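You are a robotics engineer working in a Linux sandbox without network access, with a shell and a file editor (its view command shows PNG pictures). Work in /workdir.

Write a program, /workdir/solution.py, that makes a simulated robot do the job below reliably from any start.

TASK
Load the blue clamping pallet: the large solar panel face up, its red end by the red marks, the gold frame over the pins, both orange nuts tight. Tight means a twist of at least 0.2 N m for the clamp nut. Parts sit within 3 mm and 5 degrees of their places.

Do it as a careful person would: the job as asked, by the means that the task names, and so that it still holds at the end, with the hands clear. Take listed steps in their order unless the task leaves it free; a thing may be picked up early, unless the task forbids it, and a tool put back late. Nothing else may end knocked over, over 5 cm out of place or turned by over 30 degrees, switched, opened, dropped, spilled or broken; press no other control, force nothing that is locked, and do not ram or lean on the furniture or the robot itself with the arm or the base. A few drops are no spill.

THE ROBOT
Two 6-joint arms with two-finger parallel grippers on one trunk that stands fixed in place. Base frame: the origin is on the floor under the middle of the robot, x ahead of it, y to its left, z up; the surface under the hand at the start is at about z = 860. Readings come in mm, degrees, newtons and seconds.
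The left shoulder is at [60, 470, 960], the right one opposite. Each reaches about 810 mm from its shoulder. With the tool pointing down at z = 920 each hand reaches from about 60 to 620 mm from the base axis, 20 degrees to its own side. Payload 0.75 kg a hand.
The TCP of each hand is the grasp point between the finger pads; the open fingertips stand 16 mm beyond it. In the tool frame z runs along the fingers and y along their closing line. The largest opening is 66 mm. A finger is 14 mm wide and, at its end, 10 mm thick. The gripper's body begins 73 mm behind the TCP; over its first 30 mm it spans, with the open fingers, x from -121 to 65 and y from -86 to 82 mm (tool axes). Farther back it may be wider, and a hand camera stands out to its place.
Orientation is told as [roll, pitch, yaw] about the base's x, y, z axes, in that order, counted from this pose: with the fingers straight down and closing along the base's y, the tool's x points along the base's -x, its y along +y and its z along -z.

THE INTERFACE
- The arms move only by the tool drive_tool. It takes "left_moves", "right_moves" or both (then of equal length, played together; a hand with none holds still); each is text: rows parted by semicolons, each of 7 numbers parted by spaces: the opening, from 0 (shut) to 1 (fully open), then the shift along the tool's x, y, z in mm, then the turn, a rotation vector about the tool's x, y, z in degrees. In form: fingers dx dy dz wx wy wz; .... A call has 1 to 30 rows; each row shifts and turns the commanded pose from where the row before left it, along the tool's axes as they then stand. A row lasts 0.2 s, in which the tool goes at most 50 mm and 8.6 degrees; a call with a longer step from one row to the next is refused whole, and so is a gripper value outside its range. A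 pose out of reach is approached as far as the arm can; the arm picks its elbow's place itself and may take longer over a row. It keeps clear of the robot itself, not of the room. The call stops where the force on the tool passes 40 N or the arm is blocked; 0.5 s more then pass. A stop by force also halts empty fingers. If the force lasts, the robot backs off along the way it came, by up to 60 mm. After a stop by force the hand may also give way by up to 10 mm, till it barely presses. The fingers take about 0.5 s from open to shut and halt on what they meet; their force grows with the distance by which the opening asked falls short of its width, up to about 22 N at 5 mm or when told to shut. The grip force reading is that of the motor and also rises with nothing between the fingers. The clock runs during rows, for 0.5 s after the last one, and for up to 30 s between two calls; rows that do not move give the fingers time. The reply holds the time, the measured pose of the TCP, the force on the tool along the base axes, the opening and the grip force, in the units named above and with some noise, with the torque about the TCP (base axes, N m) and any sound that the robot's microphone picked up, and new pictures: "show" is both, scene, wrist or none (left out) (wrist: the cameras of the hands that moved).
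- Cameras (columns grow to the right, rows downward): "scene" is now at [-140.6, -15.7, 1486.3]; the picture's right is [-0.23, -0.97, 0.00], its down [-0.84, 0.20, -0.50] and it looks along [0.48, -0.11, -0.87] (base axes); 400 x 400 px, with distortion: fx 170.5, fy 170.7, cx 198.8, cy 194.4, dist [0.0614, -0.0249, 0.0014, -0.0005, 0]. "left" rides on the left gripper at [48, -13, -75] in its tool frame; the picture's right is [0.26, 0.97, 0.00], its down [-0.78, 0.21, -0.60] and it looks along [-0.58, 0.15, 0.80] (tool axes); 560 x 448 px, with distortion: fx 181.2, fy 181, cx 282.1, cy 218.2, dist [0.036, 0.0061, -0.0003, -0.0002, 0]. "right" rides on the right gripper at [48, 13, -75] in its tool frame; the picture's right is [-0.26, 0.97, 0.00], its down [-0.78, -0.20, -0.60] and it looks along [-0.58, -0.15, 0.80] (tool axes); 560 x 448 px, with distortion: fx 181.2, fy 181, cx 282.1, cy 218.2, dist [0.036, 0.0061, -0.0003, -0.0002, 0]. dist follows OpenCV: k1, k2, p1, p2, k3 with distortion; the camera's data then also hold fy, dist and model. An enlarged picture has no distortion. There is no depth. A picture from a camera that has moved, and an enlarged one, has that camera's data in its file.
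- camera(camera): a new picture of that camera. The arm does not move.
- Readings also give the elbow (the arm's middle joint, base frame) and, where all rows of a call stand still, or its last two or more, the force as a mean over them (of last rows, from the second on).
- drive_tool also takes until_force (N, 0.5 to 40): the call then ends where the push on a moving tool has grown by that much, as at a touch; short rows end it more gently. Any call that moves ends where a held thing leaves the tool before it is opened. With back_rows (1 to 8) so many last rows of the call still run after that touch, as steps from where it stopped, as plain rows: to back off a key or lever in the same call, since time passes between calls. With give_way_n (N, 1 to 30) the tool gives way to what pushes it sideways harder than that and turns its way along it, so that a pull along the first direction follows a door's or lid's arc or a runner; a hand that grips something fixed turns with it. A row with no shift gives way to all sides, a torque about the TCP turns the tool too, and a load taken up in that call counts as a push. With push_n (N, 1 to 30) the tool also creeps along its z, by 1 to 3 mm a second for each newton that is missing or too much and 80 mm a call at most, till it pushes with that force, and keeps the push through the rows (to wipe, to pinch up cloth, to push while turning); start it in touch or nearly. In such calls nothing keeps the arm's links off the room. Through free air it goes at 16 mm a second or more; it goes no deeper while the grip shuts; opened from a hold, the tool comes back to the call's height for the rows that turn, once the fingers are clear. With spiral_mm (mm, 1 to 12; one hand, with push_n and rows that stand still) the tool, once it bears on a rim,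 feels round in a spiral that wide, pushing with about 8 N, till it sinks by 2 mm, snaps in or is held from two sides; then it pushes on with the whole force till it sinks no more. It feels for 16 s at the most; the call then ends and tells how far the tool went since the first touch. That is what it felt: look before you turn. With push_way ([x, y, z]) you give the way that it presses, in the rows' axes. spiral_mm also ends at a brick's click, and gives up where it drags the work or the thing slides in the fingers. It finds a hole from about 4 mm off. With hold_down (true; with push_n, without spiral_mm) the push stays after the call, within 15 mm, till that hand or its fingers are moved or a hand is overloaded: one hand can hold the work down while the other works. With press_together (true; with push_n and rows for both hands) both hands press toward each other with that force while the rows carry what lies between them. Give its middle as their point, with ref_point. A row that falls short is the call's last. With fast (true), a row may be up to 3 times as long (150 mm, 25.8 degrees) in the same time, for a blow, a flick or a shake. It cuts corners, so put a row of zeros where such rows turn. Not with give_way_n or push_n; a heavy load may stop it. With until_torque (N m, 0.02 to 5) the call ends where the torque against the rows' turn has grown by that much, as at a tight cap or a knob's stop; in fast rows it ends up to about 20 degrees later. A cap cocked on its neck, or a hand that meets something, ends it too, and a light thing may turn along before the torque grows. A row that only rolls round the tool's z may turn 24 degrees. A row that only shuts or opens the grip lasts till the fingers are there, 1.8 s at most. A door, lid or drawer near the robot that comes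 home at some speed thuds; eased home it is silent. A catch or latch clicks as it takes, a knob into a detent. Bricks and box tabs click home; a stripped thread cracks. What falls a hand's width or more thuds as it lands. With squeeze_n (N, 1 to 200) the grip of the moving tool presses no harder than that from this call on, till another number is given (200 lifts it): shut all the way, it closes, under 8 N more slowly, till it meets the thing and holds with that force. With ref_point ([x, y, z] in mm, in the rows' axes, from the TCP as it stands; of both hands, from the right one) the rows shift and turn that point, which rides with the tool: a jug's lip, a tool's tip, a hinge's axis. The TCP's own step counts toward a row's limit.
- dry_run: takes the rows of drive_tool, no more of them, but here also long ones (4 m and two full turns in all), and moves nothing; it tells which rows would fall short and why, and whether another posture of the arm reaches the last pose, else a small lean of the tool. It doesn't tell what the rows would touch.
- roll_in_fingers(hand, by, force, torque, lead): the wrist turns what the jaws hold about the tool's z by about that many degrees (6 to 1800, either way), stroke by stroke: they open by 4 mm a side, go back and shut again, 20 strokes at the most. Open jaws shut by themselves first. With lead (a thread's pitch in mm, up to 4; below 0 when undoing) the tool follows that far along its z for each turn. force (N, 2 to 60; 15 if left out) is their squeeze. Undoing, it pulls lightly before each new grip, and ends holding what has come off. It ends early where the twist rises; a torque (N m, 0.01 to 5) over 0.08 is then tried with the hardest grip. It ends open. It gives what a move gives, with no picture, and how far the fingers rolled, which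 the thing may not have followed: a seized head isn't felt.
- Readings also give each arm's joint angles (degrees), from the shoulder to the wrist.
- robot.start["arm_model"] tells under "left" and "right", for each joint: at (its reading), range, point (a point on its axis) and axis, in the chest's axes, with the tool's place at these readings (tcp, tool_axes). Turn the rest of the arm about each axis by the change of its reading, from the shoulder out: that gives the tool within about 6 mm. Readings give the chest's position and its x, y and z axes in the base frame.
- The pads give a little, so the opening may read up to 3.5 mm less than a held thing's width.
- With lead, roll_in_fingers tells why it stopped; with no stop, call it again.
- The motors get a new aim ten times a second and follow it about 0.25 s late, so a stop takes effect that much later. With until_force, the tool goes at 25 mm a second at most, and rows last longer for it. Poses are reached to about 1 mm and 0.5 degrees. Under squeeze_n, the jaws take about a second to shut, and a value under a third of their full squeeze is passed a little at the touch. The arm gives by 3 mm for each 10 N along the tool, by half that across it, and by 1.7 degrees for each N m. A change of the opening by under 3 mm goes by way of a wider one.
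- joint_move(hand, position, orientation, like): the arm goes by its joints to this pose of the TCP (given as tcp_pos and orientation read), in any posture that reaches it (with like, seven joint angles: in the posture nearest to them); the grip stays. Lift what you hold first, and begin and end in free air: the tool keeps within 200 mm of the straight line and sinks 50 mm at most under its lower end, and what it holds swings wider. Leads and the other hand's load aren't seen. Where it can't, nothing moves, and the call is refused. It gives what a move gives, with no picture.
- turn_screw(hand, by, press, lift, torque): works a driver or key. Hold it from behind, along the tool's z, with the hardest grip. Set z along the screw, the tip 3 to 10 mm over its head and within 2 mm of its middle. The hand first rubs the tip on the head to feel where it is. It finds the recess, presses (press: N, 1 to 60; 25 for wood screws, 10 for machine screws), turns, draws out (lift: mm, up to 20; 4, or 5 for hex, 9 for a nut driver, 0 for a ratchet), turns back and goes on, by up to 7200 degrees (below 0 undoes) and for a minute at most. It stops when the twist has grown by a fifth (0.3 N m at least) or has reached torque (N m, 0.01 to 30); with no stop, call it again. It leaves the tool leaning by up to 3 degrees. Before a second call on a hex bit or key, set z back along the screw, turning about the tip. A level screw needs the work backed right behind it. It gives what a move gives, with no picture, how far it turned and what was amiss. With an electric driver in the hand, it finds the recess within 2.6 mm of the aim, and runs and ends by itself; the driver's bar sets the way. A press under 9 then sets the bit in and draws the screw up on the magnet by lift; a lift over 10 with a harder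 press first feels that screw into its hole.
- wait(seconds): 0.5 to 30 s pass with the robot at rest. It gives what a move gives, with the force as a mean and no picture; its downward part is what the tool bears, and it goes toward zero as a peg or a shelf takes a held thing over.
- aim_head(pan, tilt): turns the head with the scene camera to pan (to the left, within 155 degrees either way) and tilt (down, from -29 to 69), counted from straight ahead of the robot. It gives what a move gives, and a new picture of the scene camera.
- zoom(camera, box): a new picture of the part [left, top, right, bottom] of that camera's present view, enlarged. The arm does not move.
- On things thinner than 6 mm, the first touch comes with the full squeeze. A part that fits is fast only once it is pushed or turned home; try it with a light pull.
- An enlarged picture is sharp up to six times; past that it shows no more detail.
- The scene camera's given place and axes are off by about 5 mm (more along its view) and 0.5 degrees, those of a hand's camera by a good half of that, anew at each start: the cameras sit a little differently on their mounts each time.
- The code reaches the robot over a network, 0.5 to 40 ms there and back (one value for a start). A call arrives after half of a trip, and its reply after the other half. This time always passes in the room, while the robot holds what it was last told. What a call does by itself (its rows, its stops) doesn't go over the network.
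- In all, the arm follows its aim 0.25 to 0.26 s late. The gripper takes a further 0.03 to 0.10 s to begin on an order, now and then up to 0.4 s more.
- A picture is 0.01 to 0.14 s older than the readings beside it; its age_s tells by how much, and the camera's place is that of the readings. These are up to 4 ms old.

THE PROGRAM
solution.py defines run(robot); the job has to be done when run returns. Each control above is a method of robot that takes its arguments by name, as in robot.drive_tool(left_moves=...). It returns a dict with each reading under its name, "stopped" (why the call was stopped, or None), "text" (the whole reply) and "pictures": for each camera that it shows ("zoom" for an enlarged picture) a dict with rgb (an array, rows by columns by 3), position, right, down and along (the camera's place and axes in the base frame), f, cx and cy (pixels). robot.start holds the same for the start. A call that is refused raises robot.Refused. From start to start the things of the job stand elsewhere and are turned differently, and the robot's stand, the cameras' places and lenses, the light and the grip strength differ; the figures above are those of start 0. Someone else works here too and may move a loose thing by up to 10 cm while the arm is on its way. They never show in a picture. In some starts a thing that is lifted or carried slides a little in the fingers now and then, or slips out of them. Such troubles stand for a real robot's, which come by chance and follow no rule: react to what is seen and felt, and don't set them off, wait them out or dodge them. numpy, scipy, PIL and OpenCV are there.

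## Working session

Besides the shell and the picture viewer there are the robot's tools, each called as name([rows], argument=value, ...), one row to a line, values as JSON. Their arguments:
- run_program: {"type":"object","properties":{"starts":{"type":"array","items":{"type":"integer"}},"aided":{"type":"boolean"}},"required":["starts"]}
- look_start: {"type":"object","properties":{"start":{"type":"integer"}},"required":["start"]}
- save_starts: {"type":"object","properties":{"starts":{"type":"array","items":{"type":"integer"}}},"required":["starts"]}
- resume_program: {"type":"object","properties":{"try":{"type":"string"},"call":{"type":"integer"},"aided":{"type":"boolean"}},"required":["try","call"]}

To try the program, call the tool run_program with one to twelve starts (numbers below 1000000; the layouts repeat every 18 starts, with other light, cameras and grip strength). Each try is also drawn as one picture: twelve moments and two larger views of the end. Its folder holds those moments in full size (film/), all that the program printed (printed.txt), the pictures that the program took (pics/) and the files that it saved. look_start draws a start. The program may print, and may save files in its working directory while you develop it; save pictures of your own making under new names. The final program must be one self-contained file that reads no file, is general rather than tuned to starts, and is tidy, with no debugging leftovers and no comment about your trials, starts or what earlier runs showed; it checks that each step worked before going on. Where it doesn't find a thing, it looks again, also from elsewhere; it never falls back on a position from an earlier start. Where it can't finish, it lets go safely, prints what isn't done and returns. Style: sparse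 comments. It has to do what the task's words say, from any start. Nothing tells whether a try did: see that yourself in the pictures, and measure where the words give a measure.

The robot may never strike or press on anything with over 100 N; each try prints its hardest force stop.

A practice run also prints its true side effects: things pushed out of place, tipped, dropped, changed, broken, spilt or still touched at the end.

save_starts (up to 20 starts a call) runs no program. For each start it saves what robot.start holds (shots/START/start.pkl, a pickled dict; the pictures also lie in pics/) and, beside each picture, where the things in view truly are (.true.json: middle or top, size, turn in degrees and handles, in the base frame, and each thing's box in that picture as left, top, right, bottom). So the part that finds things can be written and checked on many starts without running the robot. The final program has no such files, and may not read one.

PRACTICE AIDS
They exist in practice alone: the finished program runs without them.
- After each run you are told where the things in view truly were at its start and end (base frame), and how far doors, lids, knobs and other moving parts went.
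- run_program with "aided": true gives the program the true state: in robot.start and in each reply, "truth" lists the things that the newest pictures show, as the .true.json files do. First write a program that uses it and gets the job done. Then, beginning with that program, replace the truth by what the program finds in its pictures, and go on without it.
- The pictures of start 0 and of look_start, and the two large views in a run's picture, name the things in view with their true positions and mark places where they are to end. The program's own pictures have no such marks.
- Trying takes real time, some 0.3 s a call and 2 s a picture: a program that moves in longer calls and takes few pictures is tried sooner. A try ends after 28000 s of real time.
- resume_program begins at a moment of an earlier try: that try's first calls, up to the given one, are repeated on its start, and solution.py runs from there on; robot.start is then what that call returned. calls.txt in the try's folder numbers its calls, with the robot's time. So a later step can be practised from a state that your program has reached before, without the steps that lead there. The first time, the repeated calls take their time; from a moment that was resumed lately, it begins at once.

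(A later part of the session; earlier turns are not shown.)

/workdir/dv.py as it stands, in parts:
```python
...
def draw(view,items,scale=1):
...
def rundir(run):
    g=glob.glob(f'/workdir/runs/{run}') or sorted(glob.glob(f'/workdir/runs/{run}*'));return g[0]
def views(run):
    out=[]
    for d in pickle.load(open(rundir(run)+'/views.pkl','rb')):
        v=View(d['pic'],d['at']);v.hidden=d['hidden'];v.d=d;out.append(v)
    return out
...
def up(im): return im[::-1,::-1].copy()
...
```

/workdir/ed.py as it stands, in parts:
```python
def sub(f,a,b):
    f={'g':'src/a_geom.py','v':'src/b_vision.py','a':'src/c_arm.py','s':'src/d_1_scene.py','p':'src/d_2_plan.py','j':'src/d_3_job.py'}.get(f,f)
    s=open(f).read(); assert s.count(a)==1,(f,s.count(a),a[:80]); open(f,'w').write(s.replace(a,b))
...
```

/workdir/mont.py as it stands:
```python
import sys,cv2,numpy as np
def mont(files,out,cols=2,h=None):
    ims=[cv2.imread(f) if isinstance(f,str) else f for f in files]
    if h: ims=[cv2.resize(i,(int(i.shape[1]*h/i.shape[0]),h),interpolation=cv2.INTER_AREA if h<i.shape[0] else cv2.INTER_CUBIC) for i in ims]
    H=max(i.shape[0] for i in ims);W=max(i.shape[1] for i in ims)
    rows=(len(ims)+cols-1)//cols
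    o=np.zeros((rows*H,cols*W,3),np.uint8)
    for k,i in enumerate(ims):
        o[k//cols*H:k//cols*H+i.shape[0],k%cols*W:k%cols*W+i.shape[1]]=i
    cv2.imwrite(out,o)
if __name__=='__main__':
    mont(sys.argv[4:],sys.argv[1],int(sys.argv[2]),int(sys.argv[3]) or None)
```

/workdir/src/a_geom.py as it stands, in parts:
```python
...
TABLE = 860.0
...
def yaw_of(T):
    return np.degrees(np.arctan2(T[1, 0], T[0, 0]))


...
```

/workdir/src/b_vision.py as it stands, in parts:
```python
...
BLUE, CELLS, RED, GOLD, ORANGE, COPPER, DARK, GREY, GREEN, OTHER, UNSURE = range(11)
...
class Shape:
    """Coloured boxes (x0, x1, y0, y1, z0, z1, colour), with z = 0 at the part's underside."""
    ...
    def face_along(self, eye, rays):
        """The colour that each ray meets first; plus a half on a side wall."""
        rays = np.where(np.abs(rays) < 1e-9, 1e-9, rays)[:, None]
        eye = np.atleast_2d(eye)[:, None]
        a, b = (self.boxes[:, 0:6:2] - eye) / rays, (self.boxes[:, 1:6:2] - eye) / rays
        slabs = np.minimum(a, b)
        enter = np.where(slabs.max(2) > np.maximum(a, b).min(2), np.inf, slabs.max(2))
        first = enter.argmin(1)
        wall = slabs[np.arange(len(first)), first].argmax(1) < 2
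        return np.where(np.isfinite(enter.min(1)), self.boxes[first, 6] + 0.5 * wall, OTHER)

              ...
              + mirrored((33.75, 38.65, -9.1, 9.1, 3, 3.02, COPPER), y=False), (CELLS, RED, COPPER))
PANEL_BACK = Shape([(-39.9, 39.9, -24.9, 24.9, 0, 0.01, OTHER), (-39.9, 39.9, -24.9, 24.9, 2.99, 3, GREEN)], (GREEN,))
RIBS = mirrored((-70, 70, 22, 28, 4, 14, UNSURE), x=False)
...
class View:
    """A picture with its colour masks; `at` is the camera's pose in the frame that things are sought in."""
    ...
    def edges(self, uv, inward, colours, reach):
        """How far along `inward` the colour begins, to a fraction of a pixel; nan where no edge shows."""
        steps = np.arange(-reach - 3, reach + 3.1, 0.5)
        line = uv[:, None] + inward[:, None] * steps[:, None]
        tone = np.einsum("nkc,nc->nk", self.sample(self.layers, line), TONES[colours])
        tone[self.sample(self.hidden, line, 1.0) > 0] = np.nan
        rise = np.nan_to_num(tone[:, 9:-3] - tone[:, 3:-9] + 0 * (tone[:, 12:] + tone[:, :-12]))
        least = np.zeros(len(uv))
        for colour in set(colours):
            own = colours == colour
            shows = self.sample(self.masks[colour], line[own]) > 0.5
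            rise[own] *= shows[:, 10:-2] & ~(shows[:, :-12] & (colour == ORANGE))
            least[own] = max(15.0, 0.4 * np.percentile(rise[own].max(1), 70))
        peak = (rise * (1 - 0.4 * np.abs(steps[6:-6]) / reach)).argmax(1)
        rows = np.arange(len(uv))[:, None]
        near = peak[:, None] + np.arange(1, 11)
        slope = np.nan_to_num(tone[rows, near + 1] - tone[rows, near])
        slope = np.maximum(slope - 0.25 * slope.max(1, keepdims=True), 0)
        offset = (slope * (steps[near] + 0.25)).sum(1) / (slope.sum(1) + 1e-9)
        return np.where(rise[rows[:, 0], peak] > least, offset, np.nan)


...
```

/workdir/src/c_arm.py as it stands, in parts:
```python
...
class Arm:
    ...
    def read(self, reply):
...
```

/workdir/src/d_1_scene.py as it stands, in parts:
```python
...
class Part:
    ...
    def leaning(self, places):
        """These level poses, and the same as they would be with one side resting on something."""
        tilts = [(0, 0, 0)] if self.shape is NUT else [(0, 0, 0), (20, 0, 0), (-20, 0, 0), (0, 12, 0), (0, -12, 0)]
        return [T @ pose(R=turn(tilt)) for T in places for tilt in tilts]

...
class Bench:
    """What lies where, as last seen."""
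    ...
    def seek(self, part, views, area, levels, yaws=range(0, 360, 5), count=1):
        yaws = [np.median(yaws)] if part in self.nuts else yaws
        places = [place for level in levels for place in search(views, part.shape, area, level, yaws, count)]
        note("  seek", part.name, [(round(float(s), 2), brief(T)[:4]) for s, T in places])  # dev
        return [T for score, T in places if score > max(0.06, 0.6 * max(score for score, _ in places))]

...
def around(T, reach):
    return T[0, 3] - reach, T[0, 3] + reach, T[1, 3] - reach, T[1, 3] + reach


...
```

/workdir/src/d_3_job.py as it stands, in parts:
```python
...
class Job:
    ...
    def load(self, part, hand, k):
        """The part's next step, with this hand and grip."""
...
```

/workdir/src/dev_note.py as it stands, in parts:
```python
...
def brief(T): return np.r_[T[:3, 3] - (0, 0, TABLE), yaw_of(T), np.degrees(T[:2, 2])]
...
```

View /workdir/tmp/a.png

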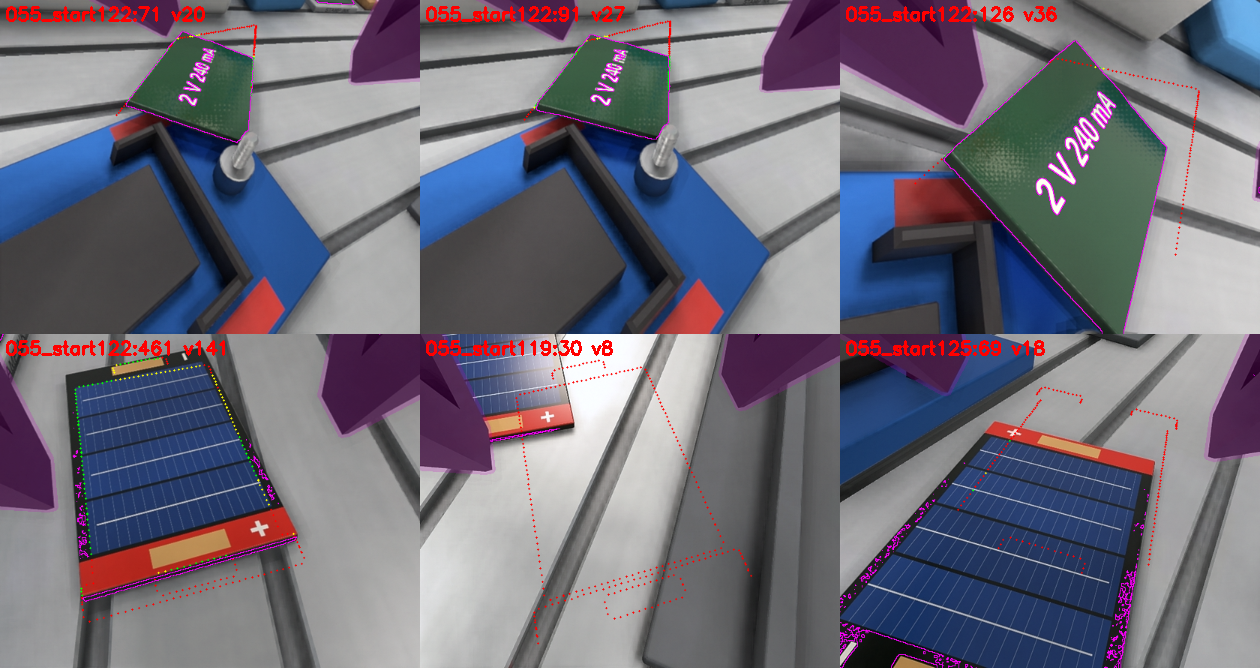

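```bash
cd /workdir && cat src/c_arm.py; cat src/exp.py
```

```text
# ---------------------------------------------------------------- the arms

UPPER_ARM, FOREARM, HAND = np.hypot(60, 300), 300.0, 200.0
FLANGE = np.array([[0, 0, 1.0], [0, 1, 0], [-1, 0, 0]])
EASY_STRETCH, FULL_STRETCH = 578.0, 597.0
CLEAR, CLEAR_OF_CONTROLS = TABLE + 56, TABLE + 98


def shoulder(hand):
    return np.array([60.0, 470 * SIDE[hand], 960])


def forward(hand, q):
    upper = turn((0, 0, q[0])) @ turn((0, q[1], 0))
    fore = upper @ turn((0, q[2], 0))
    last = fore @ Rotation.from_euler("XYX", q[3:], degrees=True).as_matrix()
    return pose(shoulder(hand) + upper @ (60, 0, 300) + fore @ (FOREARM, 0, 0) + last @ (HAND, 0, 0), last @ FLANGE)


def wrist_place(hand, T):
    return T[..., :3, 3] - HAND * T[..., :3, 2] - shoulder(hand)


def arm_slopes(wrist):
    """How steeply the upper arm and the forearm rise, in radians."""
    d = np.minimum(np.linalg.norm(wrist, axis=-1), UPPER_ARM + FOREARM - 3)
    rise = np.arctan2(wrist[..., 2], np.linalg.norm(wrist[..., :2], axis=-1))
    return (rise + np.arccos((UPPER_ARM ** 2 + d ** 2 - FOREARM ** 2) / (2 * UPPER_ARM * d)),
            rise - np.arccos((FOREARM ** 2 + d ** 2 - UPPER_ARM ** 2) / (2 * FOREARM * d)))


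def joints_for(hand, T):
    x, y, _ = wrist_place(hand, T)
    upper, fore = arm_slopes(wrist_place(hand, T))
    swing, lift, pitch = np.degrees([np.arctan2(y, x), np.arctan2(300, 60) - upper, -fore])
    wrist = (turn((0, 0, swing)) @ turn((0, pitch, 0))).T @ T[:3, :3] @ FLANGE.T
    return np.r_[swing, lift, pitch - lift, Rotation.from_matrix(wrist).as_euler("XYX", degrees=True)]


def heading(hand, T):
    """The tool's yaw as (direction of the arm, twist of the wrist against it)."""
    wrist = wrist_place(hand, T)
    swing = np.degrees(np.arctan2(wrist[..., 1], wrist[..., 0]))
    yaw = np.degrees(np.arctan2(-T[..., 1, 0] - T[..., 0, 1], T[..., 1, 1] - T[..., 0, 0]))
    return swing, wrap(yaw - swing)


def overreach(hand, T):
    """How far tool poses lie beyond the arm's easy range; below zero within it. The wrist must stay bent."""
    wrist, along = wrist_place(hand, T), T[..., :3, 2]
    out, stretch = unit(wrist[..., :2]), np.linalg.norm(wrist, axis=-1)
    forward_lean, side_lean = (out * along[..., :2]).sum(-1), out[..., 0] * along[..., 1] - out[..., 1] * along[..., 0]
    slope = arm_slopes(wrist)[1]
    bend = forward_lean * np.sin(slope) - along[..., 2] * np.cos(slope) + 0.8 * np.abs(side_lean)
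    return np.max([stretch - EASY_STRETCH, 2 * (np.abs(heading(hand, T)[1]) - 160), -200 * (forward_lean + 0.42), 200 * (0.3 - bend)], 0)


def within_reach(hand, T):
    wrist = wrist_place(hand, T)
    over = excess(np.linalg.norm(wrist[:2]), np.sqrt(FULL_STRETCH ** 2 - wrist[2] ** 2))
    return shifted(T, np.r_[-over * unit(wrist[:2]), 0])


def softness(hand, q):
    """How far each joint's command must lead it: against gravity, and either way against friction."""
    reach = np.linalg.norm(carry(forward(hand, q), (0, 0, -30))[:2] - shoulder(hand)[:2])
    return np.array([0, -0.003 * reach, -0.3, 0, 0, 0]), np.array([0.12, 0.0018 * reach, 0.35, 0.12, 0.2, 0.12])


def upright(x, y, z, yaw):
    return pose((x, y, z), turn((0, 0, yaw)) @ DOWN)


def raised(T, by):
    return shifted(T, (0, 0, by))


class Arm:
    """One arm. `at` is where the tool really is; `aim` is the commanded pose, in the motors' own reckoning."""

    def __init__(self, robot, hand):
        self.robot, self.hand = robot, hand
        self.offsets = np.zeros(6)
        self.doubt = np.diag(np.square([0.3, 1.0, 1.0, 2.0, 2.0, 3.0]))
        self.mount = nominal_mount(hand)
        self.opening = 1.0
        self.held = self.held_at = None
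        self.parked = False
        self.controls = np.inf
        self.trim = np.zeros(6)
        self.idle_torques = [0.05] * 3
        self.reset(robot.start[hand + "_tcp_pos"], 0)

    def reset(self, position, yaw):
        """Go by the joints to an upright pose in the usual posture; the commanded pose is then known."""
        like = self.robot.start[self.hand + "_joint angles"]
        self.read(self.robot.joint_move(hand=self.hand, position=list(position), orientation=[0, 0, yaw], like=like))
        self.aim = upright(*position, yaw)

    def read(self, reply):
        s = -SIDE[self.hand]
        self.joints = np.array(reply[self.hand + "_joint angles"])[[0, 1, 3, 4, 5, 6]] * (s, 1, 1, s, 1, s) - (0, 0, 90, 0, 0, 0)
        self.at = forward(self.hand, self.joints + self.offsets)
        self.width = reply[self.hand + "_width"]
        self.force = np.array(reply[self.hand + "_ft_force"])
        self.torque = reply[self.hand + "_wrist_torque"][2]
        self.reply = reply

    def sighting(self, T):
        """Where a thing that is now seen at T lies, as a function of the joint offsets."""
        joints, seen = self.joints, inv(self.at) @ T
        return lambda offsets: forward(self.hand, joints + offsets) @ seen

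    def correct(self, miss, noise):
        """Change the joint offsets so that miss(offsets) comes nearer to zero, unless it is too large to believe."""
        now = miss(self.offsets)
        slope = np.stack([(miss(self.offsets + 0.01 * e) - now) / 0.01 for e in np.eye(6)], 1)
        self.doubt += np.eye(6) * 0.03 ** 2
        trust = np.linalg.inv(slope @ self.doubt @ slope.T + np.diag(np.square(noise)))
        if now @ trust @ now < 60:
            gain = self.doubt @ slope.T @ trust
            self.offsets = self.offsets - gain @ now
            self.doubt = self.doubt - gain @ slope @ self.doubt
            self.read(self.reply)

    def level(self, T):
        """Correct the joint offsets by a thing seen at T that lies flat on the table."""
        lies = self.sighting(T)
        self.correct(lambda offsets: np.r_[lies(offsets)[2, 3] - TABLE, np.degrees(lies(offsets)[:2, 2])], (0.6, 0.4, 0.4))
        return lies(self.offsets)

    def send(self, aims, **options):
        """Command these poses one after the other."""
        self.parked = False
        for k in range(0, len(aims), 30):
            rows = []
            for aim in aims[k:k + 30]:
                rows.append(" ".join("%.3f" % v for v in (self.opening, *untwist(inv(self.aim) @ aim))))
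                self.aim = aim
            self.read(self.robot.drive_tool(**{self.hand + "_moves": ";".join(rows)}, **options))
            if self.reply["stopped"]:
                note("stopped", self.hand, self.reply["stopped"], self.at[:3, 3], self.force)  # dev
                self.aim = forward(self.hand, self.joints)
                raise Trouble("the %s arm was stopped: %s" % (self.hand, self.reply["stopped"]))
            if np.linalg.norm(forward(self.hand, self.joints)[:3, 3] - self.aim[:3, 3]) > 65:
                raise Trouble("the %s arm does not follow" % self.hand)

    def go(self, aims, step=40):
        self.send([aim for start, end in zip([self.aim, *aims], aims) for aim in self.way(start, end, step, 8.4)])

    def way(self, start, end, step, angle):
        spin = sum(heading(self.hand, end)) - sum(heading(self.hand, start))
        lean = rotvec((turn((0, 0, spin)) @ start[:3, :3]).T @ end[:3, :3])
        shift = end[:3, 3] - start[:3, 3]
        n = int(max(np.linalg.norm(shift) / step, (abs(spin) + np.linalg.norm(lean)) / angle)) + 1
        return [within_reach(self.hand, pose(start[:3, 3] + shift * t, turn((0, 0, spin * t)) @ start[:3, :3] @ turn(lean * t)))
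                for t in np.arange(1, n + 1) / n]

    def joints_at(self, T):
        return joints_for(self.hand, within_reach(self.hand, T)) - self.offsets

    def aim_for(self, q, motion):
        """The command that brings the joints to q when they get there by this motion."""
        sag, play = softness(self.hand, q)
        return forward(self.hand, q + sag + self.trim + play * np.clip(wrap(motion) / 0.15, -1, 1))

    def move(self, *stops, step=25):
        path = [T for start, end in zip([self.at, *stops], stops) for T in self.way(start, end, step, min(7.0, step / 2))]
        joints = np.array([self.joints, *map(self.joints_at, path)])
        self.trim = np.zeros(6)
        self.go([self.aim_for(q, motion) for q, motion in zip(joints[1:], np.diff(joints, axis=0))])

    def above(self, T, level=None):
        """The pose, raised till the fingers and what they hold are over this level, or clear of all that stands there."""
        points = corners((-7, 7, -43, 43, TIP, TIP))
        if self.held:
            points = np.vstack([points, carry(self.held_at, self.held.shape.corners)])
        points = carry(T, points)
        level = level or (CLEAR_OF_CONTROLS if points[:, 0].max() > self.controls else CLEAR)
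        return raised(T, excess(level, points[:, 2].min()))

    def rise(self):
        self.move(self.above(self.at), step=12)

    def hover(self, T):
        self.move(self.above(self.at), self.above(T), step=15 if self.held else 25)

    def nudge(self, target, free=False):
        """A short move that also makes up for what the last one fell short; in free air that is a lasting error."""
        sag, play = softness(self.hand, self.joints)
        aimed = joints_for(self.hand, self.aim)
        lead = wrap(aimed - self.joints) - sag
        self.trim = np.clip(self.trim, lead - play, lead + play)
        if free:
            self.aim, self.trim = forward(self.hand, aimed - self.trim), np.zeros(6)
        q = self.joints_at(target)
        self.go([self.aim_for(q, q - self.joints)], 10)

    def settle(self, target, within):
        """Come to rest this near a target close by."""
        for _ in range(8):
            if (np.abs(self.lack(target)[:3]) < within).all():
                break
            self.nudge(target)
        self.nudge(self.at)

    def lack(self, target):
        return np.r_[target[:3, 3] - self.at[:3, 3], rotvec(target[:3, :3] @ self.at[:3, :3].T)]

    def lower(self, target, above=0.0, feel=0.0):
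        """Come down in steps to `above` the target, keeping over it. Tells whether something was touched,
        which is expected only in the last `feel` mm."""
        friction, centring = 4.0, 0 if feel else 4
        for _ in range(45):
            lack = self.lack(target)
            height, aside = -lack[2] - above, np.linalg.norm(lack[:2])
            note("   low", lack, self.force, self.trim) if LOUD else 0  # dev
            if self.force[2] > friction + (4.5 if height < feel else 12):
                return True
            drop = float(np.clip(height / 3, 1.3, 9)) * (0.4 if aside > 1 + height / 5 else 1)
            if height < 0.6:
                if aside < 2.5 or not centring:
                    return False
                drop, centring = 0.0, centring - 1
            before = self.at[2, 3]
            self.nudge(raised(target, above + height - drop), (height > feel or not feel) and self.force[2] < friction + 2)
            if before - self.at[2, 3] > 0.7 * drop:
                friction = np.clip(self.force[2], friction, friction + 1)
        return True

    def bear(self, depth=0.0):
        """Let the tool float where it is, or bear down by a command so many mm deeper."""
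        self.trim = np.zeros(6)
        self.go([raised(self.aim_for(self.joints, np.zeros(6)), -depth)], 10)

    def roll(self, by, sink=0.0):
        n = int(abs(by) / 21) + 1
        self.send([self.aim @ flat(0, 0, sink * k / n, by * k / n) for k in range(1, n + 1)])

    def fingers(self, width):
        self.opening = float(np.clip(width / OPENING, 0, 1))
        self.go([self.aim] * 3)

    def holds(self, part):
        return -4.5 < self.width - part.width < 2.5

    def park(self):
        if not self.parked:
            self.opening, position, yaw = 1.0, (300, 440 * SIDE[self.hand], 1080), -20 * SIDE[self.hand]
            try:
                self.move(raised(self.at, excess(TABLE + 110, self.at[2, 3])), upright(*position, yaw))
            except Trouble:
                self.reset(position, yaw)
            self.parked = True

    def view(self, points=None):
        """The hand camera's picture with the fingers masked; with points, enlarged round them."""
        if points is None:
            pic = self.robot.camera(camera=self.hand)["pictures"][self.hand]
        else:
            whole = self.robot.start["pictures"][self.hand]
            box = box_round(whole, project(whole, carry(inv(self.at @ self.mount), points)), 3.5)
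            pic = self.robot.zoom(camera=self.hand, box=box)["pictures"]["zoom"]
        fingers = [carry(self.at, finger_points(hull, side, self.width)) for side in (1, -1) for hull in FINGER_HULLS]
        view = View(pic, self.at @ self.mount).without(fingers)
        VIEWS.append(dict(pic=pic, at=view.at, tool=self.at, hidden=view.hidden, w=self.width, h=self.hand, fits=[]))  # dev
        return view

    def find_camera(self):
        """Where the camera sits on the hand, from its picture of the open fingertips. Tells how well they showed."""
        pic = self.robot.zoom(camera=self.hand, box=[170, 120, 390, 295])["pictures"]["zoom"]
        view, tips = View(pic, nominal_mount(self.hand)), FingerTips(self.width)
        fit = max((Fit([view], tips, pose((x, y, 0)), (4, 4, 4, 0.2, 0.2, 0.2), (25, 12, 6, 3, 3))
                   for x in (-8, -4, 0, 4, 8) for y in (-5, 0, 5)), key=lambda f: f.count)
        note("camera", self.hand, (inv(fit.T) @ view.at)[:3, 3], fit.share)  # dev
        return fit.share, inv(fit.T) @ view.at


def box_round(pic, uv, most):
    size = np.array(pic["rgb"].shape[1::-1])
    low, high = np.clip(uv.min(0), 0, size), np.clip(uv.max(0), 0, size)
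    span = size * np.clip(((high - low + 12) / size).max(), 1 / most, 1)
    corner = np.clip((low + high - span) / 2, 0, size - span)
    return [int(round(v)) for v in (*corner, *(corner + span))]
REPLAY=None
# drop test: the panel is first tipped face down at a random place on or near the pallet or board
S={"flip":True}
Part.seating=property(lambda s: s.turning if s.shape is PANEL_BACK or (s.shape is PANEL and S["flip"]) else s.placing)
_seat=Planner.seating
def seating(self,part,pallet,grips):
    if part.shape is PANEL and S["flip"]:
        part.shape=PANEL_BACK
        try: return _seat(self,part,pallet,grips)
        finally: part.shape=PANEL
    return _seat(self,part,pallet,grips)
Planner.seating=seating
_pp=Job.place_panel
def place_panel(self,part):
    if not S["flip"]: return _pp(self,part)
    arm=self.arm;rng=S["rng"];S["flip"]=False;b=self.bench
    for n in range(3000):
        d=rng.uniform(-1,1,3)*(70,70,180);on=b.pallet if rng.random()<.6 else b.board
        L=flat(*carry(on.T,(d[0],d[1],0))[:2],TABLE+3,d[2]);T=L@TIPPING
        if self.plan.strain(T[None])[list(SIDE).index(arm.hand),0]<BARRED and L[0,3]>b.front+80 and L[1,3]>b.right+70: break
    note("DROP",on.name,d,n)
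    over=upright(*T[:3,3],sum(heading(arm.hand,T)))
    arm.move(raised(arm.at,T[2,3]-arm.at[2,3]),over,T,step=15);arm.fingers(66);arm.held=None;arm.move(over)
    note("LIES",truth(LAST[0],"large solar panel"))
    raise Trouble("the %s dropped"%part.name)
Job.place_panel=place_panel
_advance=Job.advance
def advance(self):
    if self.bench.panel.done: print("TEST OK");raise SystemExit
    return _advance(self)
Job.advance=advance
_r0=run
def run(robot):
    S["rng"]=np.random.default_rng(int(1000*np.abs(robot.start["left_tcp_pos"]).sum()))
    try: _r0(robot)
    except SystemExit: pass
```

```bash
cd /workdir && cat ed.py dv.py tmp/sv2.py; grep -n "#461\|#460\|#459\|#45[3-8]" runs/055_start122/log.txt | cut -c1-220;  grep -n "^#30 \|^#2[5-9] " runs/055_start119/log.txt | cut -c1-220; grep -n "^#6[4-9] " runs/055_start125/log.txt | cut -c1-220
```

```text
def sub(f,a,b):
    f={'g':'src/a_geom.py','v':'src/b_vision.py','a':'src/c_arm.py','s':'src/d_1_scene.py','p':'src/d_2_plan.py','j':'src/d_3_job.py'}.get(f,f)
    s=open(f).read(); assert s.count(a)==1,(f,s.count(a),a[:80]); open(f,'w').write(s.replace(a,b))
def between(f,a,b,new):
    f={'g':'src/a_geom.py','v':'src/b_vision.py','a':'src/c_arm.py','s':'src/d_1_scene.py','p':'src/d_2_plan.py','j':'src/d_3_job.py'}.get(f,f)
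    s=open(f).read(); assert s.count(a)==1,(f,s.count(a),a); i=s.index(a); j=s.index(b,i+len(a)) if b else len(s)
    open(f,'w').write(s[:i]+new+s[j:])
import pickle,json,sys,time,glob
for _f in ['a_geom','b_vision','c_arm','dev_note']+sorted(f.split('/')[-1][:-3] for f in glob.glob('/workdir/src/d_*.py')):
    exec(compile(open(f'/workdir/src/{_f}.py').read(),_f,'exec'))
from mont import mont
def draw(view,items,scale=1):
    im=np.clip(view.rgb[...,::-1],0,255).astype(np.uint8).copy()
    im[view.hidden>0]=(im[view.hidden>0]*.8+np.array([40,0,40])).astype(np.uint8)
    if scale!=1: im=cv2.resize(im,None,fx=scale,fy=scale,interpolation=cv2.INTER_CUBIC)
    for shape,T,*hid in items:
        v=copy.copy(view)
        if hid: v.hidden=hid[0]
        p,uv,n,off=match_edges(v,shape,T,3)
        for q,o in zip(view.project(carry(T,p)),off):
            cv2.circle(im,tuple(int(round(v)) for v in (q+.5)*scale-.5),1,(0,255,0) if abs(o)<1.2 else (0,255,255) if np.isfinite(o) else (0,0,255),-1)
    return im
def rundir(run):
    g=glob.glob(f'/workdir/runs/{run}') or sorted(glob.glob(f'/workdir/runs/{run}*'));return g[0]
def views(run):
    out=[]
    for d in pickle.load(open(rundir(run)+'/views.pkl','rb')):
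        v=View(d['pic'],d['at']);v.hidden=d['hidden'];v.d=d;out.append(v)
    return out
def calls(run): return pickle.load(open(rundir(run)+'/calls.pkl','rb'))
def up(im): return im[::-1,::-1].copy()
def oneview(run,k):
    d=pickle.load(open(rundir(run)+'/views.pkl','rb'))[k];v=View(d['pic'],d['at']);v.hidden=d['hidden'];v.d=d;return v
# sv2.py run:call ... : redo the survey from the first three scene zooms after that call
exec(open('/workdir/dv.py').read())
def note(*a): pass
_loc=Bench.find
def loc(s,p,v,f):
    r=_loc(s,p,v,f)
    if p is s.panel: print('   ',shape_name(p.shape),brief(p.T).round() if r else None)
    return r
Bench.find=loc
for a in sys.argv[1:]:
    r,c=a.split(':');C=calls(r);c=int(c)
    z=[x[2] for x in C[c:] if x[0]=='zoom' and x[1].get('camera')=='scene'][:3]
    vs=[View(x['pictures']['zoom'],camera_pose(x['pictures']['zoom'])) for x in z]
    b=Bench(None);b.front=float([l for l in open(rundir(r)+'/log.txt') if 'front' in l][0].split()[-1])
    t=[t for x in z for t in x.get('truth',[]) if t['name']=='large solar panel'][:1]
    print(a,[(k['centre'],k['yaw'],k.get('tilt')) for k in t]);b.survey(vs)
579:#453   seek board [(0.77, array([ 325.1 , -178.77,    0.  ,  -83.16]))]
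580:#453   fit board 139 161 0.81 [ 323.55 -180.09    1.71  -82.99   -0.33   -0.31] [0.29 0.15 0.21 0.48 0.54 0.1 ]
581:#453 TAKE panel right 72 [-16.     0.     1.22   0.   -10.     0.  ]
582:#455   seek panel [(0.23, array([ 455.15, -137.36,    2.33,  -87.92]))]
583:#455   fit panel 140 127 0.68 [ 463.78 -133.59    3.41  -80.17   -1.7     3.89] [0.56 0.09 0.7  1.01 0.5  0.21]
584:#461   fit panel 141 155 0.4 [ 469.42 -139.28    1.47  -80.28   -3.66    3.55] [0.23 0.04 0.28 0.89 0.35 0.12]
585:#461 TROUBLE the panel is not where it was
34:#30   fit panel 8 0 0.0 [ 379.87 -185.43    3.39  124.82   -4.69   -0.45] [15. 15. 15. 12. 12.  8.]
35:#30 TROUBLE the panel is not where it was
57:#69   fit panel 18 0 0.0 [339.17 -33.26  -0.05 101.66  -0.64   0.31] [15. 15. 15. 12. 12.  8.]
58:#69 TROUBLE the panel is not where it was
```

```bash
cd /workdir && cp -r src tmp/src_055 && cat > tmp/e1.py <<'EOF'
exec(open('/workdir/ed.py').read())
sub('v','''PANEL_BACK = Shape([(-39.9, 39.9, -24.9, 24.9, 0, 0.01, OTHER), (-39.9, 39.9, -24.9, 24.9, 2.99, 3, GREEN)], (GREEN,))''',
'''PANEL_BACK = Shape([(-39.9, 39.9, -24.9, 24.9, 0, 3, GREEN)], (GREEN,))''')
sub('v','''        """The colour that each ray meets first; plus a half on a side wall."""''','''        """The colour that each ray meets first; plus a half on a side wall, unless that looks like the top."""''')
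sub('v','''        wall = slabs[np.arange(len(first)), first].argmax(1) < 2
''','''        wall = (slabs[np.arange(len(first)), first].argmax(1) < 2) & (self.boxes[first, 6] != GREEN)
''')
EOF
python3 tmp/e1.py && cat > tmp/back.py <<'EOF'
exec(open('/workdir/dv.py').read())
def note(*a): pass
ims=[]
for r in sys.argv[1:]:
    D=pickle.load(open(rundir(r)+'/views.pkl','rb'));n=0
    for k,d in enumerate(D):
        f=[x for x in d['fits'] if x[0]=='PANEL_BACK']
        if not f: continue
        n+=1
        if n>7: break
        v=View(d['pic'],d['at']);v.hidden=f[0][2]
        b=Bench(None);p=b.panel;p.shape=PANEL_BACK
        fit=b.fit(p,[v],[f[0][1]])
        print(r,k,brief(f[0][1]).round(1),'->',fit and (brief(fit.T).round(1),fit.count,round(fit.share,2),fit.spread.round(1)))
        if fit and n in(2,3,6): ims.append(cv2.resize(up(draw(v,[(PANEL_BACK,fit.T)])),None,fx=.6,fy=.6))
mont(ims,'/workdir/tmp/a.png',4)
EOF
python3 tmp/back.py 055_start122 055_start110 055_start114 055_start119; grep -h LIES runs/055*/log.txt
```

```text
055_start122 14 [436.7 -22.2  32.2 137.7  17.1  12.2] -> (array([436.7, -22.2,  32.2, 137.7,  17.1,  12.2]), 81, 0.64, array([ 3.4, 13. ,  7.7,  9.6,  2.2,  4. ]))
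055_start122 15 [436.  -21.6  32.1 137.8  17.2  12.2] -> (array([436. , -21.6,  32.1, 137.8,  17.2,  12.2]), 81, 0.65, array([ 3.4, 13. ,  7.7,  9.7,  2.2,  4. ]))
055_start122 20 [458.8 -15.2  24.5 146.8  26.8  18.5] -> None
055_start122 23 [436.4 -20.1  32.1 137.7  17.1  12.2] -> (array([436.4, -20.1,  32.1, 137.7,  17.1,  12.2]), 81, 0.64, array([ 3.5, 13. ,  7.6,  9.6,  2.3,  4.1]))
055_start122 24 [435.1 -21.3  30.5 137.7  17.3  12.6] -> (array([435.1, -21.3,  30.5, 137.7,  17.3,  12.6]), 81, 0.64, array([ 3.4, 13. ,  7.7,  9.7,  2.3,  4. ]))
055_start122 27 [456.7 -15.9  25.3 146.6  26.1  17.3] -> None
055_start122 30 [436.1 -22.   31.8 137.6  17.1  12.2] -> (array([436.1, -22. ,  31.8, 137.6,  17.1,  12.2]), 80, 0.63, array([ 3.5, 13. ,  7.7,  9.6,  2.3,  4.1]))
055_start110 14 [ 540.1 -155.1    0.5  170.4   -0.     0.1] -> (array([ 542. , -154.2,   -1.8,  170.4,   -0. ,    0.2]), 153, 0.89, array([0.3, 0.2, 0.6, 0.6, 0.4, 0.2]))
055_start110 15 [ 540.1 -154.3   -0.2  170.5    0.1    0.1] -> (array([ 542. , -153.5,   -2.5,  170.5,    0.1,    0.2]), 155, 0.9, array([0.3, 0.2, 0.6, 0.6, 0.4, 0.2]))
055_start110 17 [ 539.9 -151.4   -0.5  171.    -0.1   -1.2] -> (array([ 540. , -151.4,   -0.6,  171.1,   -0.1,   -0.9]), 140, 0.81, array([0.2, 0.1, 0.2, 0.4, 0.2, 0.1]))
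055_start110 18 [ 538.9 -151.5   -0.6  171.1   -0.1   -1.2] -> (array([ 538.9, -151.5,   -0.6,  171.1,   -0.1,   -1.2]), 113, 0.66, array([0.3, 0. , 0.2, 0.4, 0.1, 0.1]))
055_start110 19 [ 540.2 -151.9   -0.9  171.1   -0.    -0.8] -> (array([ 540.2, -151.9,   -0.9,  171.1,   -0. ,   -0.7]), 113, 0.66, array([0.7, 0. , 0.3, 0.7, 0.2, 0.1]))
055_start110 20 [ 540.6 -149.8   -0.4  170.6   -0.    -0.7] -> (array([ 542.8, -149.9,   -0.2,  169.6,    1.3,   -0.5]), 78, 0.58, array([0.4, 0.1, 0.3, 0.7, 0.2, 0.3]))
055_start110 21 [ 538.3 -150.5   50.7  170.7    0.3   -1.3] -> (array([ 538.6, -150.6,   50.7,  170.7,    0.4,   -1.1]), 80, 0.59, array([0.3, 0.1, 0.1, 0.2, 0.2, 0.2]))
055_start114 14 [ 414.9 -189.1   12.8  149.2   12.    -2.9] -> (array([ 416.8, -187.9,   10.6,  149.1,   11.9,   -2.6]), 100, 0.58, array([0.3, 0.6, 0.7, 0.5, 0.5, 0.3]))
055_start114 15 [ 414.4 -187.2   13.   149.5   11.9   -3. ] -> (array([ 416.4, -186. ,   10.7,  149.3,   11.9,   -2.6]), 99, 0.58, array([0.3, 0.6, 0.7, 0.5, 0.5, 0.4]))
055_start114 17 [ 414.2 -184.6   10.3  149.1   11.5   -3.1] -> (array([ 415.9, -185.6,    9.6,  149.2,   12.7,   -3.8]), 135, 0.78, array([0.4, 0.1, 0.3, 0.6, 0.2, 0.2]))
055_start114 18 [ 413.7 -185.1   10.2  149.5   11.5   -3. ] -> (array([ 413.7, -185.1,   10.2,  149.5,   11.5,   -3. ]), 138, 0.8, array([0.5, 0. , 0.1, 0.3, 0.2, 0.1]))
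055_start114 19 [ 413.8 -185.6   10.4  149.5   11.4   -2.9] -> (array([ 413.9, -185.6,   10.4,  149.5,   11.4,   -2.9]), 135, 0.78, array([0.5, 0. , 0.1, 0.3, 0.2, 0.1]))
055_start114 20 [ 414.7 -186.4   10.4  149.8   11.4   -3. ] -> (array([ 414.7, -186.4,   10.4,  149.8,   11.4,   -2.9]), 98, 0.72, array([0.6, 0.1, 0.1, 0.3, 0.2, 0.1]))
055_start114 21 [ 412.9 -187.9   59.2  149.6   11.7   -2.7] -> (array([ 412.8, -187.8,   59.2,  149.6,   11.8,   -2.5]), 121, 0.88, array([0.2, 0. , 0.1, 0.2, 0.1, 0.1]))
#53 LIES [{'name': 'large solar panel', 'centre': [536.0, -149.0, 861.0], 'size': [80.0, 50.0, 3.0], 'yaw': 172.0, 'tilt': 180, 'foot_top_z': [860.0, 863.0]}]
#47 LIES [{'name': 'large solar panel', 'centre': [415.0, -195.0, 871.0], 'size': [80.0, 50.0, 3.0], 'yaw': 149.0, 'tilt': 167, 'foot_top_z': [860.0, 883.0]}]
#114 LIES [{'name': 'large solar panel', 'centre': [365.0, 177.0, 869.0], 'size': [80.0, 50.0, 3.0], 'yaw': 105.0, 'tilt': 0, 'foot_top_z': [868.0, 871.0]}]
#48 LIES [{'name': 'large solar panel', 'centre': [456.0, -29.0, 872.0], 'size': [80.0, 50.0, 3.0], 'yaw': -34.0, 'tilt': 165, 'foot_top_z': [860.0, 883.0]}]
#135 LIES [{'name': 'large solar panel', 'centre': [313.0, 18.0, 861.0], 'size': [80.0, 50.0, 3.0], 'yaw': 124.0, 'tilt': 180, 'foot_top_z': [860.0, 863.0]}]
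#49 LIES [{'name': 'large solar panel', 'centre': [534.0, -232.0, 861.0], 'size': [80.0, 50.0, 3.0], 'yaw': 63.0, 'tilt': 0, 'foot_top_z': [860.0, 863.0]}]
```

View /workdir/tmp/a.png

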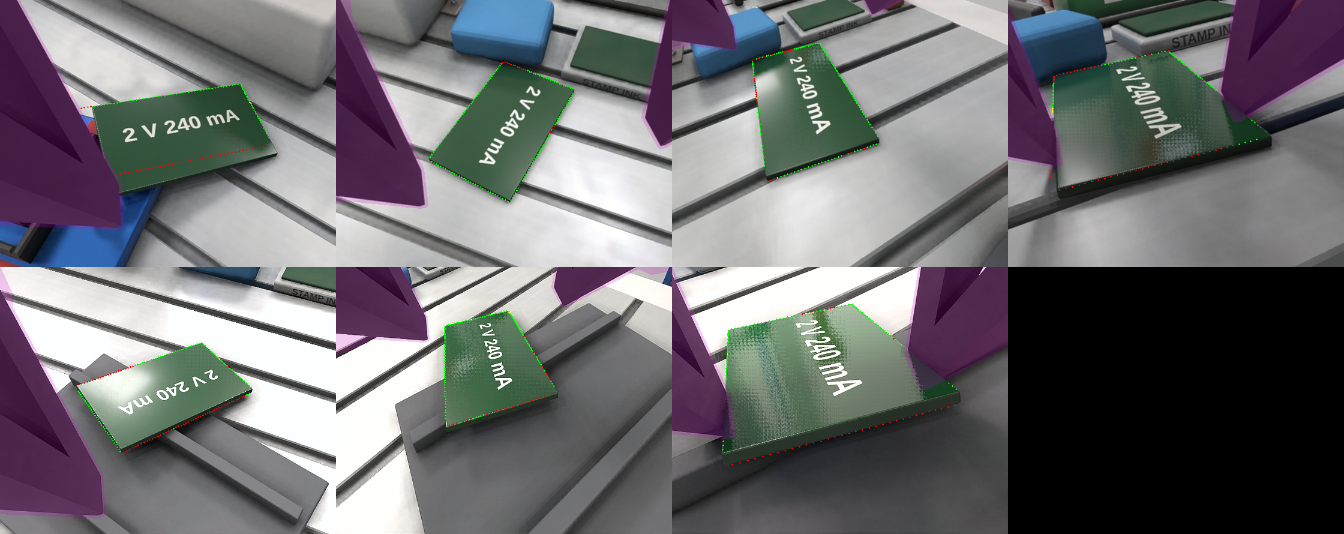

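```bash
cd /workdir && cp tmp/src_055/b_vision.py src/b_vision.py && cat > tmp/back2.py <<'EOF'
import sys
src=open('/workdir/src/b_vision.py').read()
exec(open('/workdir/dv.py').read())
def note(*a): pass
def variant(n):
    s=src
    if n>=1: s=s.replace("(colour == ORANGE))","(colour in (ORANGE, GREEN)))")
    if n==2:
        s=s.replace("[(-39.9, 39.9, -24.9, 24.9, 0, 0.01, OTHER), (-39.9, 39.9, -24.9, 24.9, 2.99, 3, GREEN)]","[(-39.9, 39.9, -24.9, 24.9, 1.5, 3, GREEN)]").replace("wall = slabs[np.arange(len(first)), first].argmax(1) < 2","wall = (slabs[np.arange(len(first)), first].argmax(1) < 2) & (self.boxes[first, 6] != GREEN)")
    exec(s,globals())
ims=[]
for r in sys.argv[1:]:
    D=pickle.load(open(rundir(r)+'/views.pkl','rb'));n=0
    print(r,[l[l.index('centre'):].strip() for l in open(rundir(r)+'/log.txt') if 'LIES' in l])
    for k,d in enumerate(D):
        f=[x for x in d['fits'] if x[0]=='PANEL_BACK']
        if not f: continue
        n+=1
        if n>7: break
        if n in (2,4): continue
        for var in (0,1,2):
            variant(var)
            v=View(d['pic'],d['at']);v.hidden=f[0][2]
            b=Bench(None);p=b.panel;p.shape=PANEL_BACK;T=f[0][1]
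            g=[T]
            if n in(1,3):
                g+=p.leaning(b.seek(p,[v],around(T,40),TABLE+np.arange(0,31,10),yaw_of(T)+np.arange(-16,17,4)))
            fit=b.fit(p,[v],g)
            print('  ',k,var,fit and (brief(fit.T).round(1),fit.count,round(fit.share,2),fit.spread.round(1)))
EOF
python3 tmp/back2.py 055_start122 055_start110 055_start114 055_start125 055_start127 054_start122
```

```text
055_start122 ["centre': [456.0, -29.0, 872.0], 'size': [80.0, 50.0, 3.0], 'yaw': -34.0, 'tilt': 165, 'foot_top_z': [860.0, 883.0]}]"]
   14 0 (array([436.8, -22. ,  32.1, 137.6,  17.3,  12.4]), 114, 0.97, array([ 3.4, 13. ,  7.6,  9.7,  2.2,  4. ]))
   14 1 (array([436.8, -22. ,  32.1, 137.6,  17.3,  12.4]), 114, 0.97, array([ 3.4, 13. ,  7.6,  9.7,  2.2,  4. ]))
   14 2 (array([448.3, -18.8,  11.3, 144.2,  12.1,  -4.1]), 99, 0.66, array([0.3, 1.7, 0.7, 3. , 1.6, 1.6]))
   20 0 (array([463.7, -21.4,   9.7, 146.8,  11.8,  -8.4]), 222, 0.91, array([0.8, 0.1, 0.2, 0.6, 0.4, 0.1]))
   20 1 (array([463.7, -21.4,   9.7, 146.8,  11.8,  -8.4]), 222, 0.91, array([0.8, 0.1, 0.2, 0.6, 0.4, 0.1]))
   20 2 (array([462.6, -20.6,  10.2, 146.8,  11.3,  -8. ]), 140, 0.81, array([0.4, 0.1, 0.2, 0.5, 0.2, 0.2]))
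   24 0 (array([435.1, -21.3,  30.5, 137.7,  17.3,  12.6]), 112, 0.95, array([ 3.4, 13. ,  7.7,  9.7,  2.3,  4. ]))
   24 1 (array([435.1, -21.3,  30.5, 137.7,  17.3,  12.6]), 112, 0.95, array([ 3.4, 13. ,  7.7,  9.7,  2.3,  4. ]))
   24 2 (array([435.1, -21.3,  30.5, 137.7,  17.3,  12.6]), 81, 0.64, array([ 3.4, 13. ,  7.7,  9.7,  2.3,  4. ]))
   27 0 None
   27 1 None
   27 2 None
   30 0 (array([436.1, -22. ,  31.8, 137.6,  17.1,  12.2]), 112, 0.94, array([ 3.5, 13. ,  7.7,  9.6,  2.3,  4.1]))
   30 1 (array([436.1, -22. ,  31.8, 137.6,  17.1,  12.2]), 112, 0.94, array([ 3.5, 13. ,  7.7,  9.6,  2.3,  4.1]))
   30 2 (array([436.1, -22. ,  31.8, 137.6,  17.1,  12.2]), 80, 0.63, array([ 3.5, 13. ,  7.7,  9.6,  2.3,  4.1]))
055_start110 ["centre': [536.0, -149.0, 861.0], 'size': [80.0, 50.0, 3.0], 'yaw': 172.0, 'tilt': 180, 'foot_top_z': [860.0, 863.0]}]"]
   14 0 (array([ 540.1, -155.1,    0.5,  170.4,   -0. ,    0. ]), 234, 0.91, array([0.3, 0.2, 0.5, 0.5, 0.4, 0.1]))
   14 1 (array([ 540.1, -155.1,    0.5,  170.4,   -0. ,    0. ]), 234, 0.91, array([0.3, 0.2, 0.5, 0.5, 0.4, 0.1]))
   14 2 (array([ 541.1, -154.6,   -0.7,  170.4,   -0.1,    0.1]), 153, 0.89, array([0.3, 0.2, 0.6, 0.5, 0.4, 0.2]))
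   17 0 (array([ 539.9, -151.4,   -0.5,  171. ,   -0.1,   -1.2]), 204, 0.83, array([0.7, 0.1, 0.3, 0.7, 0.4, 0.1]))
   17 1 (array([ 539.9, -151.4,   -0.5,  171. ,   -0.1,   -1.2]), 204, 0.83, array([0.7, 0.1, 0.3, 0.7, 0.4, 0.1]))
   17 2 (array([ 539.1, -151.3,   -0.4,  171.2,   -0.7,   -1. ]), 139, 0.81, array([0.2, 0.1, 0.3, 0.5, 0.2, 0.2]))
   19 0 (array([ 540.2, -151.9,   -0.9,  171.1,   -0. ,   -0.7]), 157, 0.82, array([0.6, 0. , 0.2, 0.7, 0.2, 0.1]))
   19 1 (array([ 540.1, -151.9,   -0.9,  171.1,   -0. ,   -0.6]), 157, 0.82, array([0.6, 0. , 0.2, 0.7, 0.2, 0.1]))
   19 2 (array([ 540.1, -151.9,   -0.9,  171.1,   -0. ,   -0.6]), 113, 0.66, array([0.7, 0. , 0.3, 0.7, 0.2, 0.1]))
   20 0 (array([ 540.6, -149.8,   -0.4,  170.6,   -0. ,   -0.8]), 100, 0.73, array([0.7, 0.1, 0.2, 0.7, 0.2, 0.1]))
   20 1 (array([ 540.6, -149.8,   -0.4,  170.6,   -0. ,   -0.8]), 100, 0.73, array([0.7, 0.1, 0.2, 0.7, 0.2, 0.1]))
   20 2 (array([ 540.6, -149.8,   -0.4,  170.6,   -0. ,   -0.8]), 78, 0.57, array([0.7, 0.1, 0.2, 0.7, 0.3, 0.2]))
   21 0 None
   21 1 None
   21 2 (array([ 537.1, -150.4,   50.7,  171.2,   -0.2,   -1.3]), 81, 0.59, array([0.3, 0.1, 0.2, 0.2, 0.2, 0.3]))
055_start114 ["centre': [415.0, -195.0, 871.0], 'size': [80.0, 50.0, 3.0], 'yaw': 149.0, 'tilt': 167, 'foot_top_z': [860.0, 883.0]}]"]
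   14 0 (array([ 414.8, -189.2,   12.9,  149.2,   12. ,   -3. ]), 133, 0.88, array([0.5, 1.3, 1. , 1. , 0.7, 0.5]))
   14 1 (array([ 414.7, -189.3,   13. ,  149.2,   11.9,   -3.1]), 132, 0.87, array([0.5, 1.3, 1. , 1. , 0.7, 0.4]))
   14 2 (array([ 415.4, -189. ,   12.3,  149.3,   12. ,   -3.3]), 102, 0.59, array([0.3, 0.6, 0.7, 0.5, 0.5, 0.4]))
   17 0 (array([ 414.1, -184.5,   10.3,  149.1,   11.6,   -3. ]), 222, 0.91, array([0.6, 0.1, 0.2, 0.6, 0.4, 0.1]))
   17 1 (array([ 414.1, -184.5,   10.3,  149.1,   11.5,   -3. ]), 222, 0.91, array([0.6, 0.1, 0.2, 0.6, 0.4, 0.1]))
   17 2 (array([ 414.2, -184.6,   10.3,  149.1,   11.6,   -3.1]), 129, 0.75, array([0.8, 0.1, 0.2, 0.6, 0.5, 0.2]))
   19 0 (array([ 413.8, -185.6,   10.4,  149.5,   11.4,   -2.9]), 178, 0.93, array([0.5, 0. , 0.1, 0.3, 0.2, 0.1]))
   19 1 (array([ 413.8, -185.6,   10.4,  149.5,   11.4,   -2.9]), 178, 0.93, array([0.5, 0. , 0.1, 0.3, 0.2, 0.1]))
   19 2 (array([ 413.9, -185.6,   10.4,  149.5,   11.4,   -2.9]), 135, 0.78, array([0.5, 0. , 0.1, 0.3, 0.2, 0.1]))
   20 0 (array([ 414.7, -186.4,   10.4,  149.8,   11.4,   -2.9]), 123, 0.89, array([0.6, 0.1, 0.1, 0.3, 0.2, 0.1]))
   20 1 (array([ 414.7, -186.4,   10.4,  149.8,   11.4,   -2.9]), 122, 0.88, array([0.6, 0.1, 0.1, 0.3, 0.2, 0.1]))
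   20 2 (array([ 414.7, -186.4,   10.4,  149.8,   11.3,   -2.9]), 98, 0.72, array([0.6, 0.1, 0.1, 0.3, 0.2, 0.1]))
   21 0 (array([ 412.9, -187.9,   59.2,  149.6,   11.8,   -2.7]), 118, 0.85, array([0.5, 0.1, 0.1, 0.4, 0.2, 0.1]))
   21 1 (array([ 412.9, -187.9,   59.2,  149.6,   11.8,   -2.7]), 118, 0.85, array([0.5, 0.1, 0.1, 0.4, 0.2, 0.1]))
   21 2 (array([ 411.5, -187.2,   59.5,  150.2,   11. ,   -2.5]), 122, 0.88, array([0.2, 0.1, 0.1, 0.2, 0.1, 0.2]))
055_start125 ["centre': [313.0, 18.0, 861.0], 'size': [80.0, 50.0, 3.0], 'yaw': 124.0, 'tilt': 180, 'foot_top_z': [860.0, 863.0]}]"]
   32 0 (array([311.9,  18.8,  -0.9, -57.2,  -0.8,  -0.7]), 112, 0.74, array([0.1, 0.7, 0.6, 1.1, 0.5, 0.3]))
   32 1 (array([311.9,  18.8,  -0.9, -57.2,  -0.8,  -0.7]), 112, 0.74, array([0.1, 0.7, 0.6, 1.1, 0.5, 0.3]))
   32 2 (array([312. ,  19. ,  -1.1, -57.1,  -0.7,  -0.7]), 131, 0.76, array([0.1, 0.3, 0.4, 0.4, 0.5, 0.2]))
   36 0 (array([312. ,  14.1,   0.2, -56.8,  -0.4,  -0. ]), 245, 1.0, array([0.6, 0. , 0.2, 0.6, 0.4, 0.1]))
   36 1 (array([312. ,  14.1,   0.2, -56.8,  -0.4,  -0. ]), 245, 1.0, array([0.6, 0. , 0.2, 0.6, 0.4, 0.1]))
   36 2 (array([311.6,  14.8,   0.3, -56.9,  -0.6,   0.5]), 164, 0.95, array([0.2, 0.1, 0.2, 0.4, 0.2, 0.1]))
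   38 0 (array([311.8,  14. ,   0.1, -56.8,  -0.4,   0.1]), 187, 0.97, array([0.5, 0. , 0.1, 0.3, 0.2, 0.1]))
   38 1 (array([311.8,  14. ,   0.1, -56.8,  -0.4,   0.1]), 187, 0.97, array([0.5, 0. , 0.1, 0.3, 0.2, 0.1]))
   38 2 (array([311.1,  15. ,   0.2, -56.8,  -0.6,   0.5]), 144, 0.84, array([0.2, 0. , 0.1, 0.2, 0.1, 0.1]))
   39 0 (array([312. ,  12.8,   1.1, -56.9,  -0.6,   0.5]), 122, 0.89, array([0.6, 0. , 0.1, 0.3, 0.2, 0.1]))
   39 1 (array([312. ,  12.8,   1.1, -56.9,  -0.6,   0.5]), 122, 0.89, array([0.6, 0. , 0.1, 0.3, 0.2, 0.1]))
   39 2 (array([311.5,  13.5,   0.9, -56.8,  -1. ,   1.1]), 95, 0.69, array([0.4, 0.1, 0.2, 0.3, 0.1, 0.1]))
   40 0 (array([312.3,  13.4,  52.3, -56.6,  -0.2,   0.1]), 95, 0.71, array([0.8, 0.1, 0.1, 0.3, 0.2, 0.1]))
   40 1 (array([312.2,  13.6,  52.3, -56.6,  -0.2,   0.1]), 93, 0.68, array([0.8, 0. , 0.1, 0.3, 0.2, 0.1]))
   40 2 (array([311. ,  15. ,  52.5, -56.9,  -0.4,   0.6]), 101, 0.74, array([0.3, 0.1, 0.2, 0.2, 0.1, 0.2]))
055_start127 ["centre': [534.0, -232.0, 861.0], 'size': [80.0, 50.0, 3.0], 'yaw': 63.0, 'tilt': 0, 'foot_top_z': [860.0, 863.0]}]"]
054_start122 ["centre': [470.0, -7.0, 872.0], 'size': [80.0, 50.0, 3.0], 'yaw': -45.0, 'tilt': 165, 'foot_top_z': [860.0, 884.0]}]"]
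```

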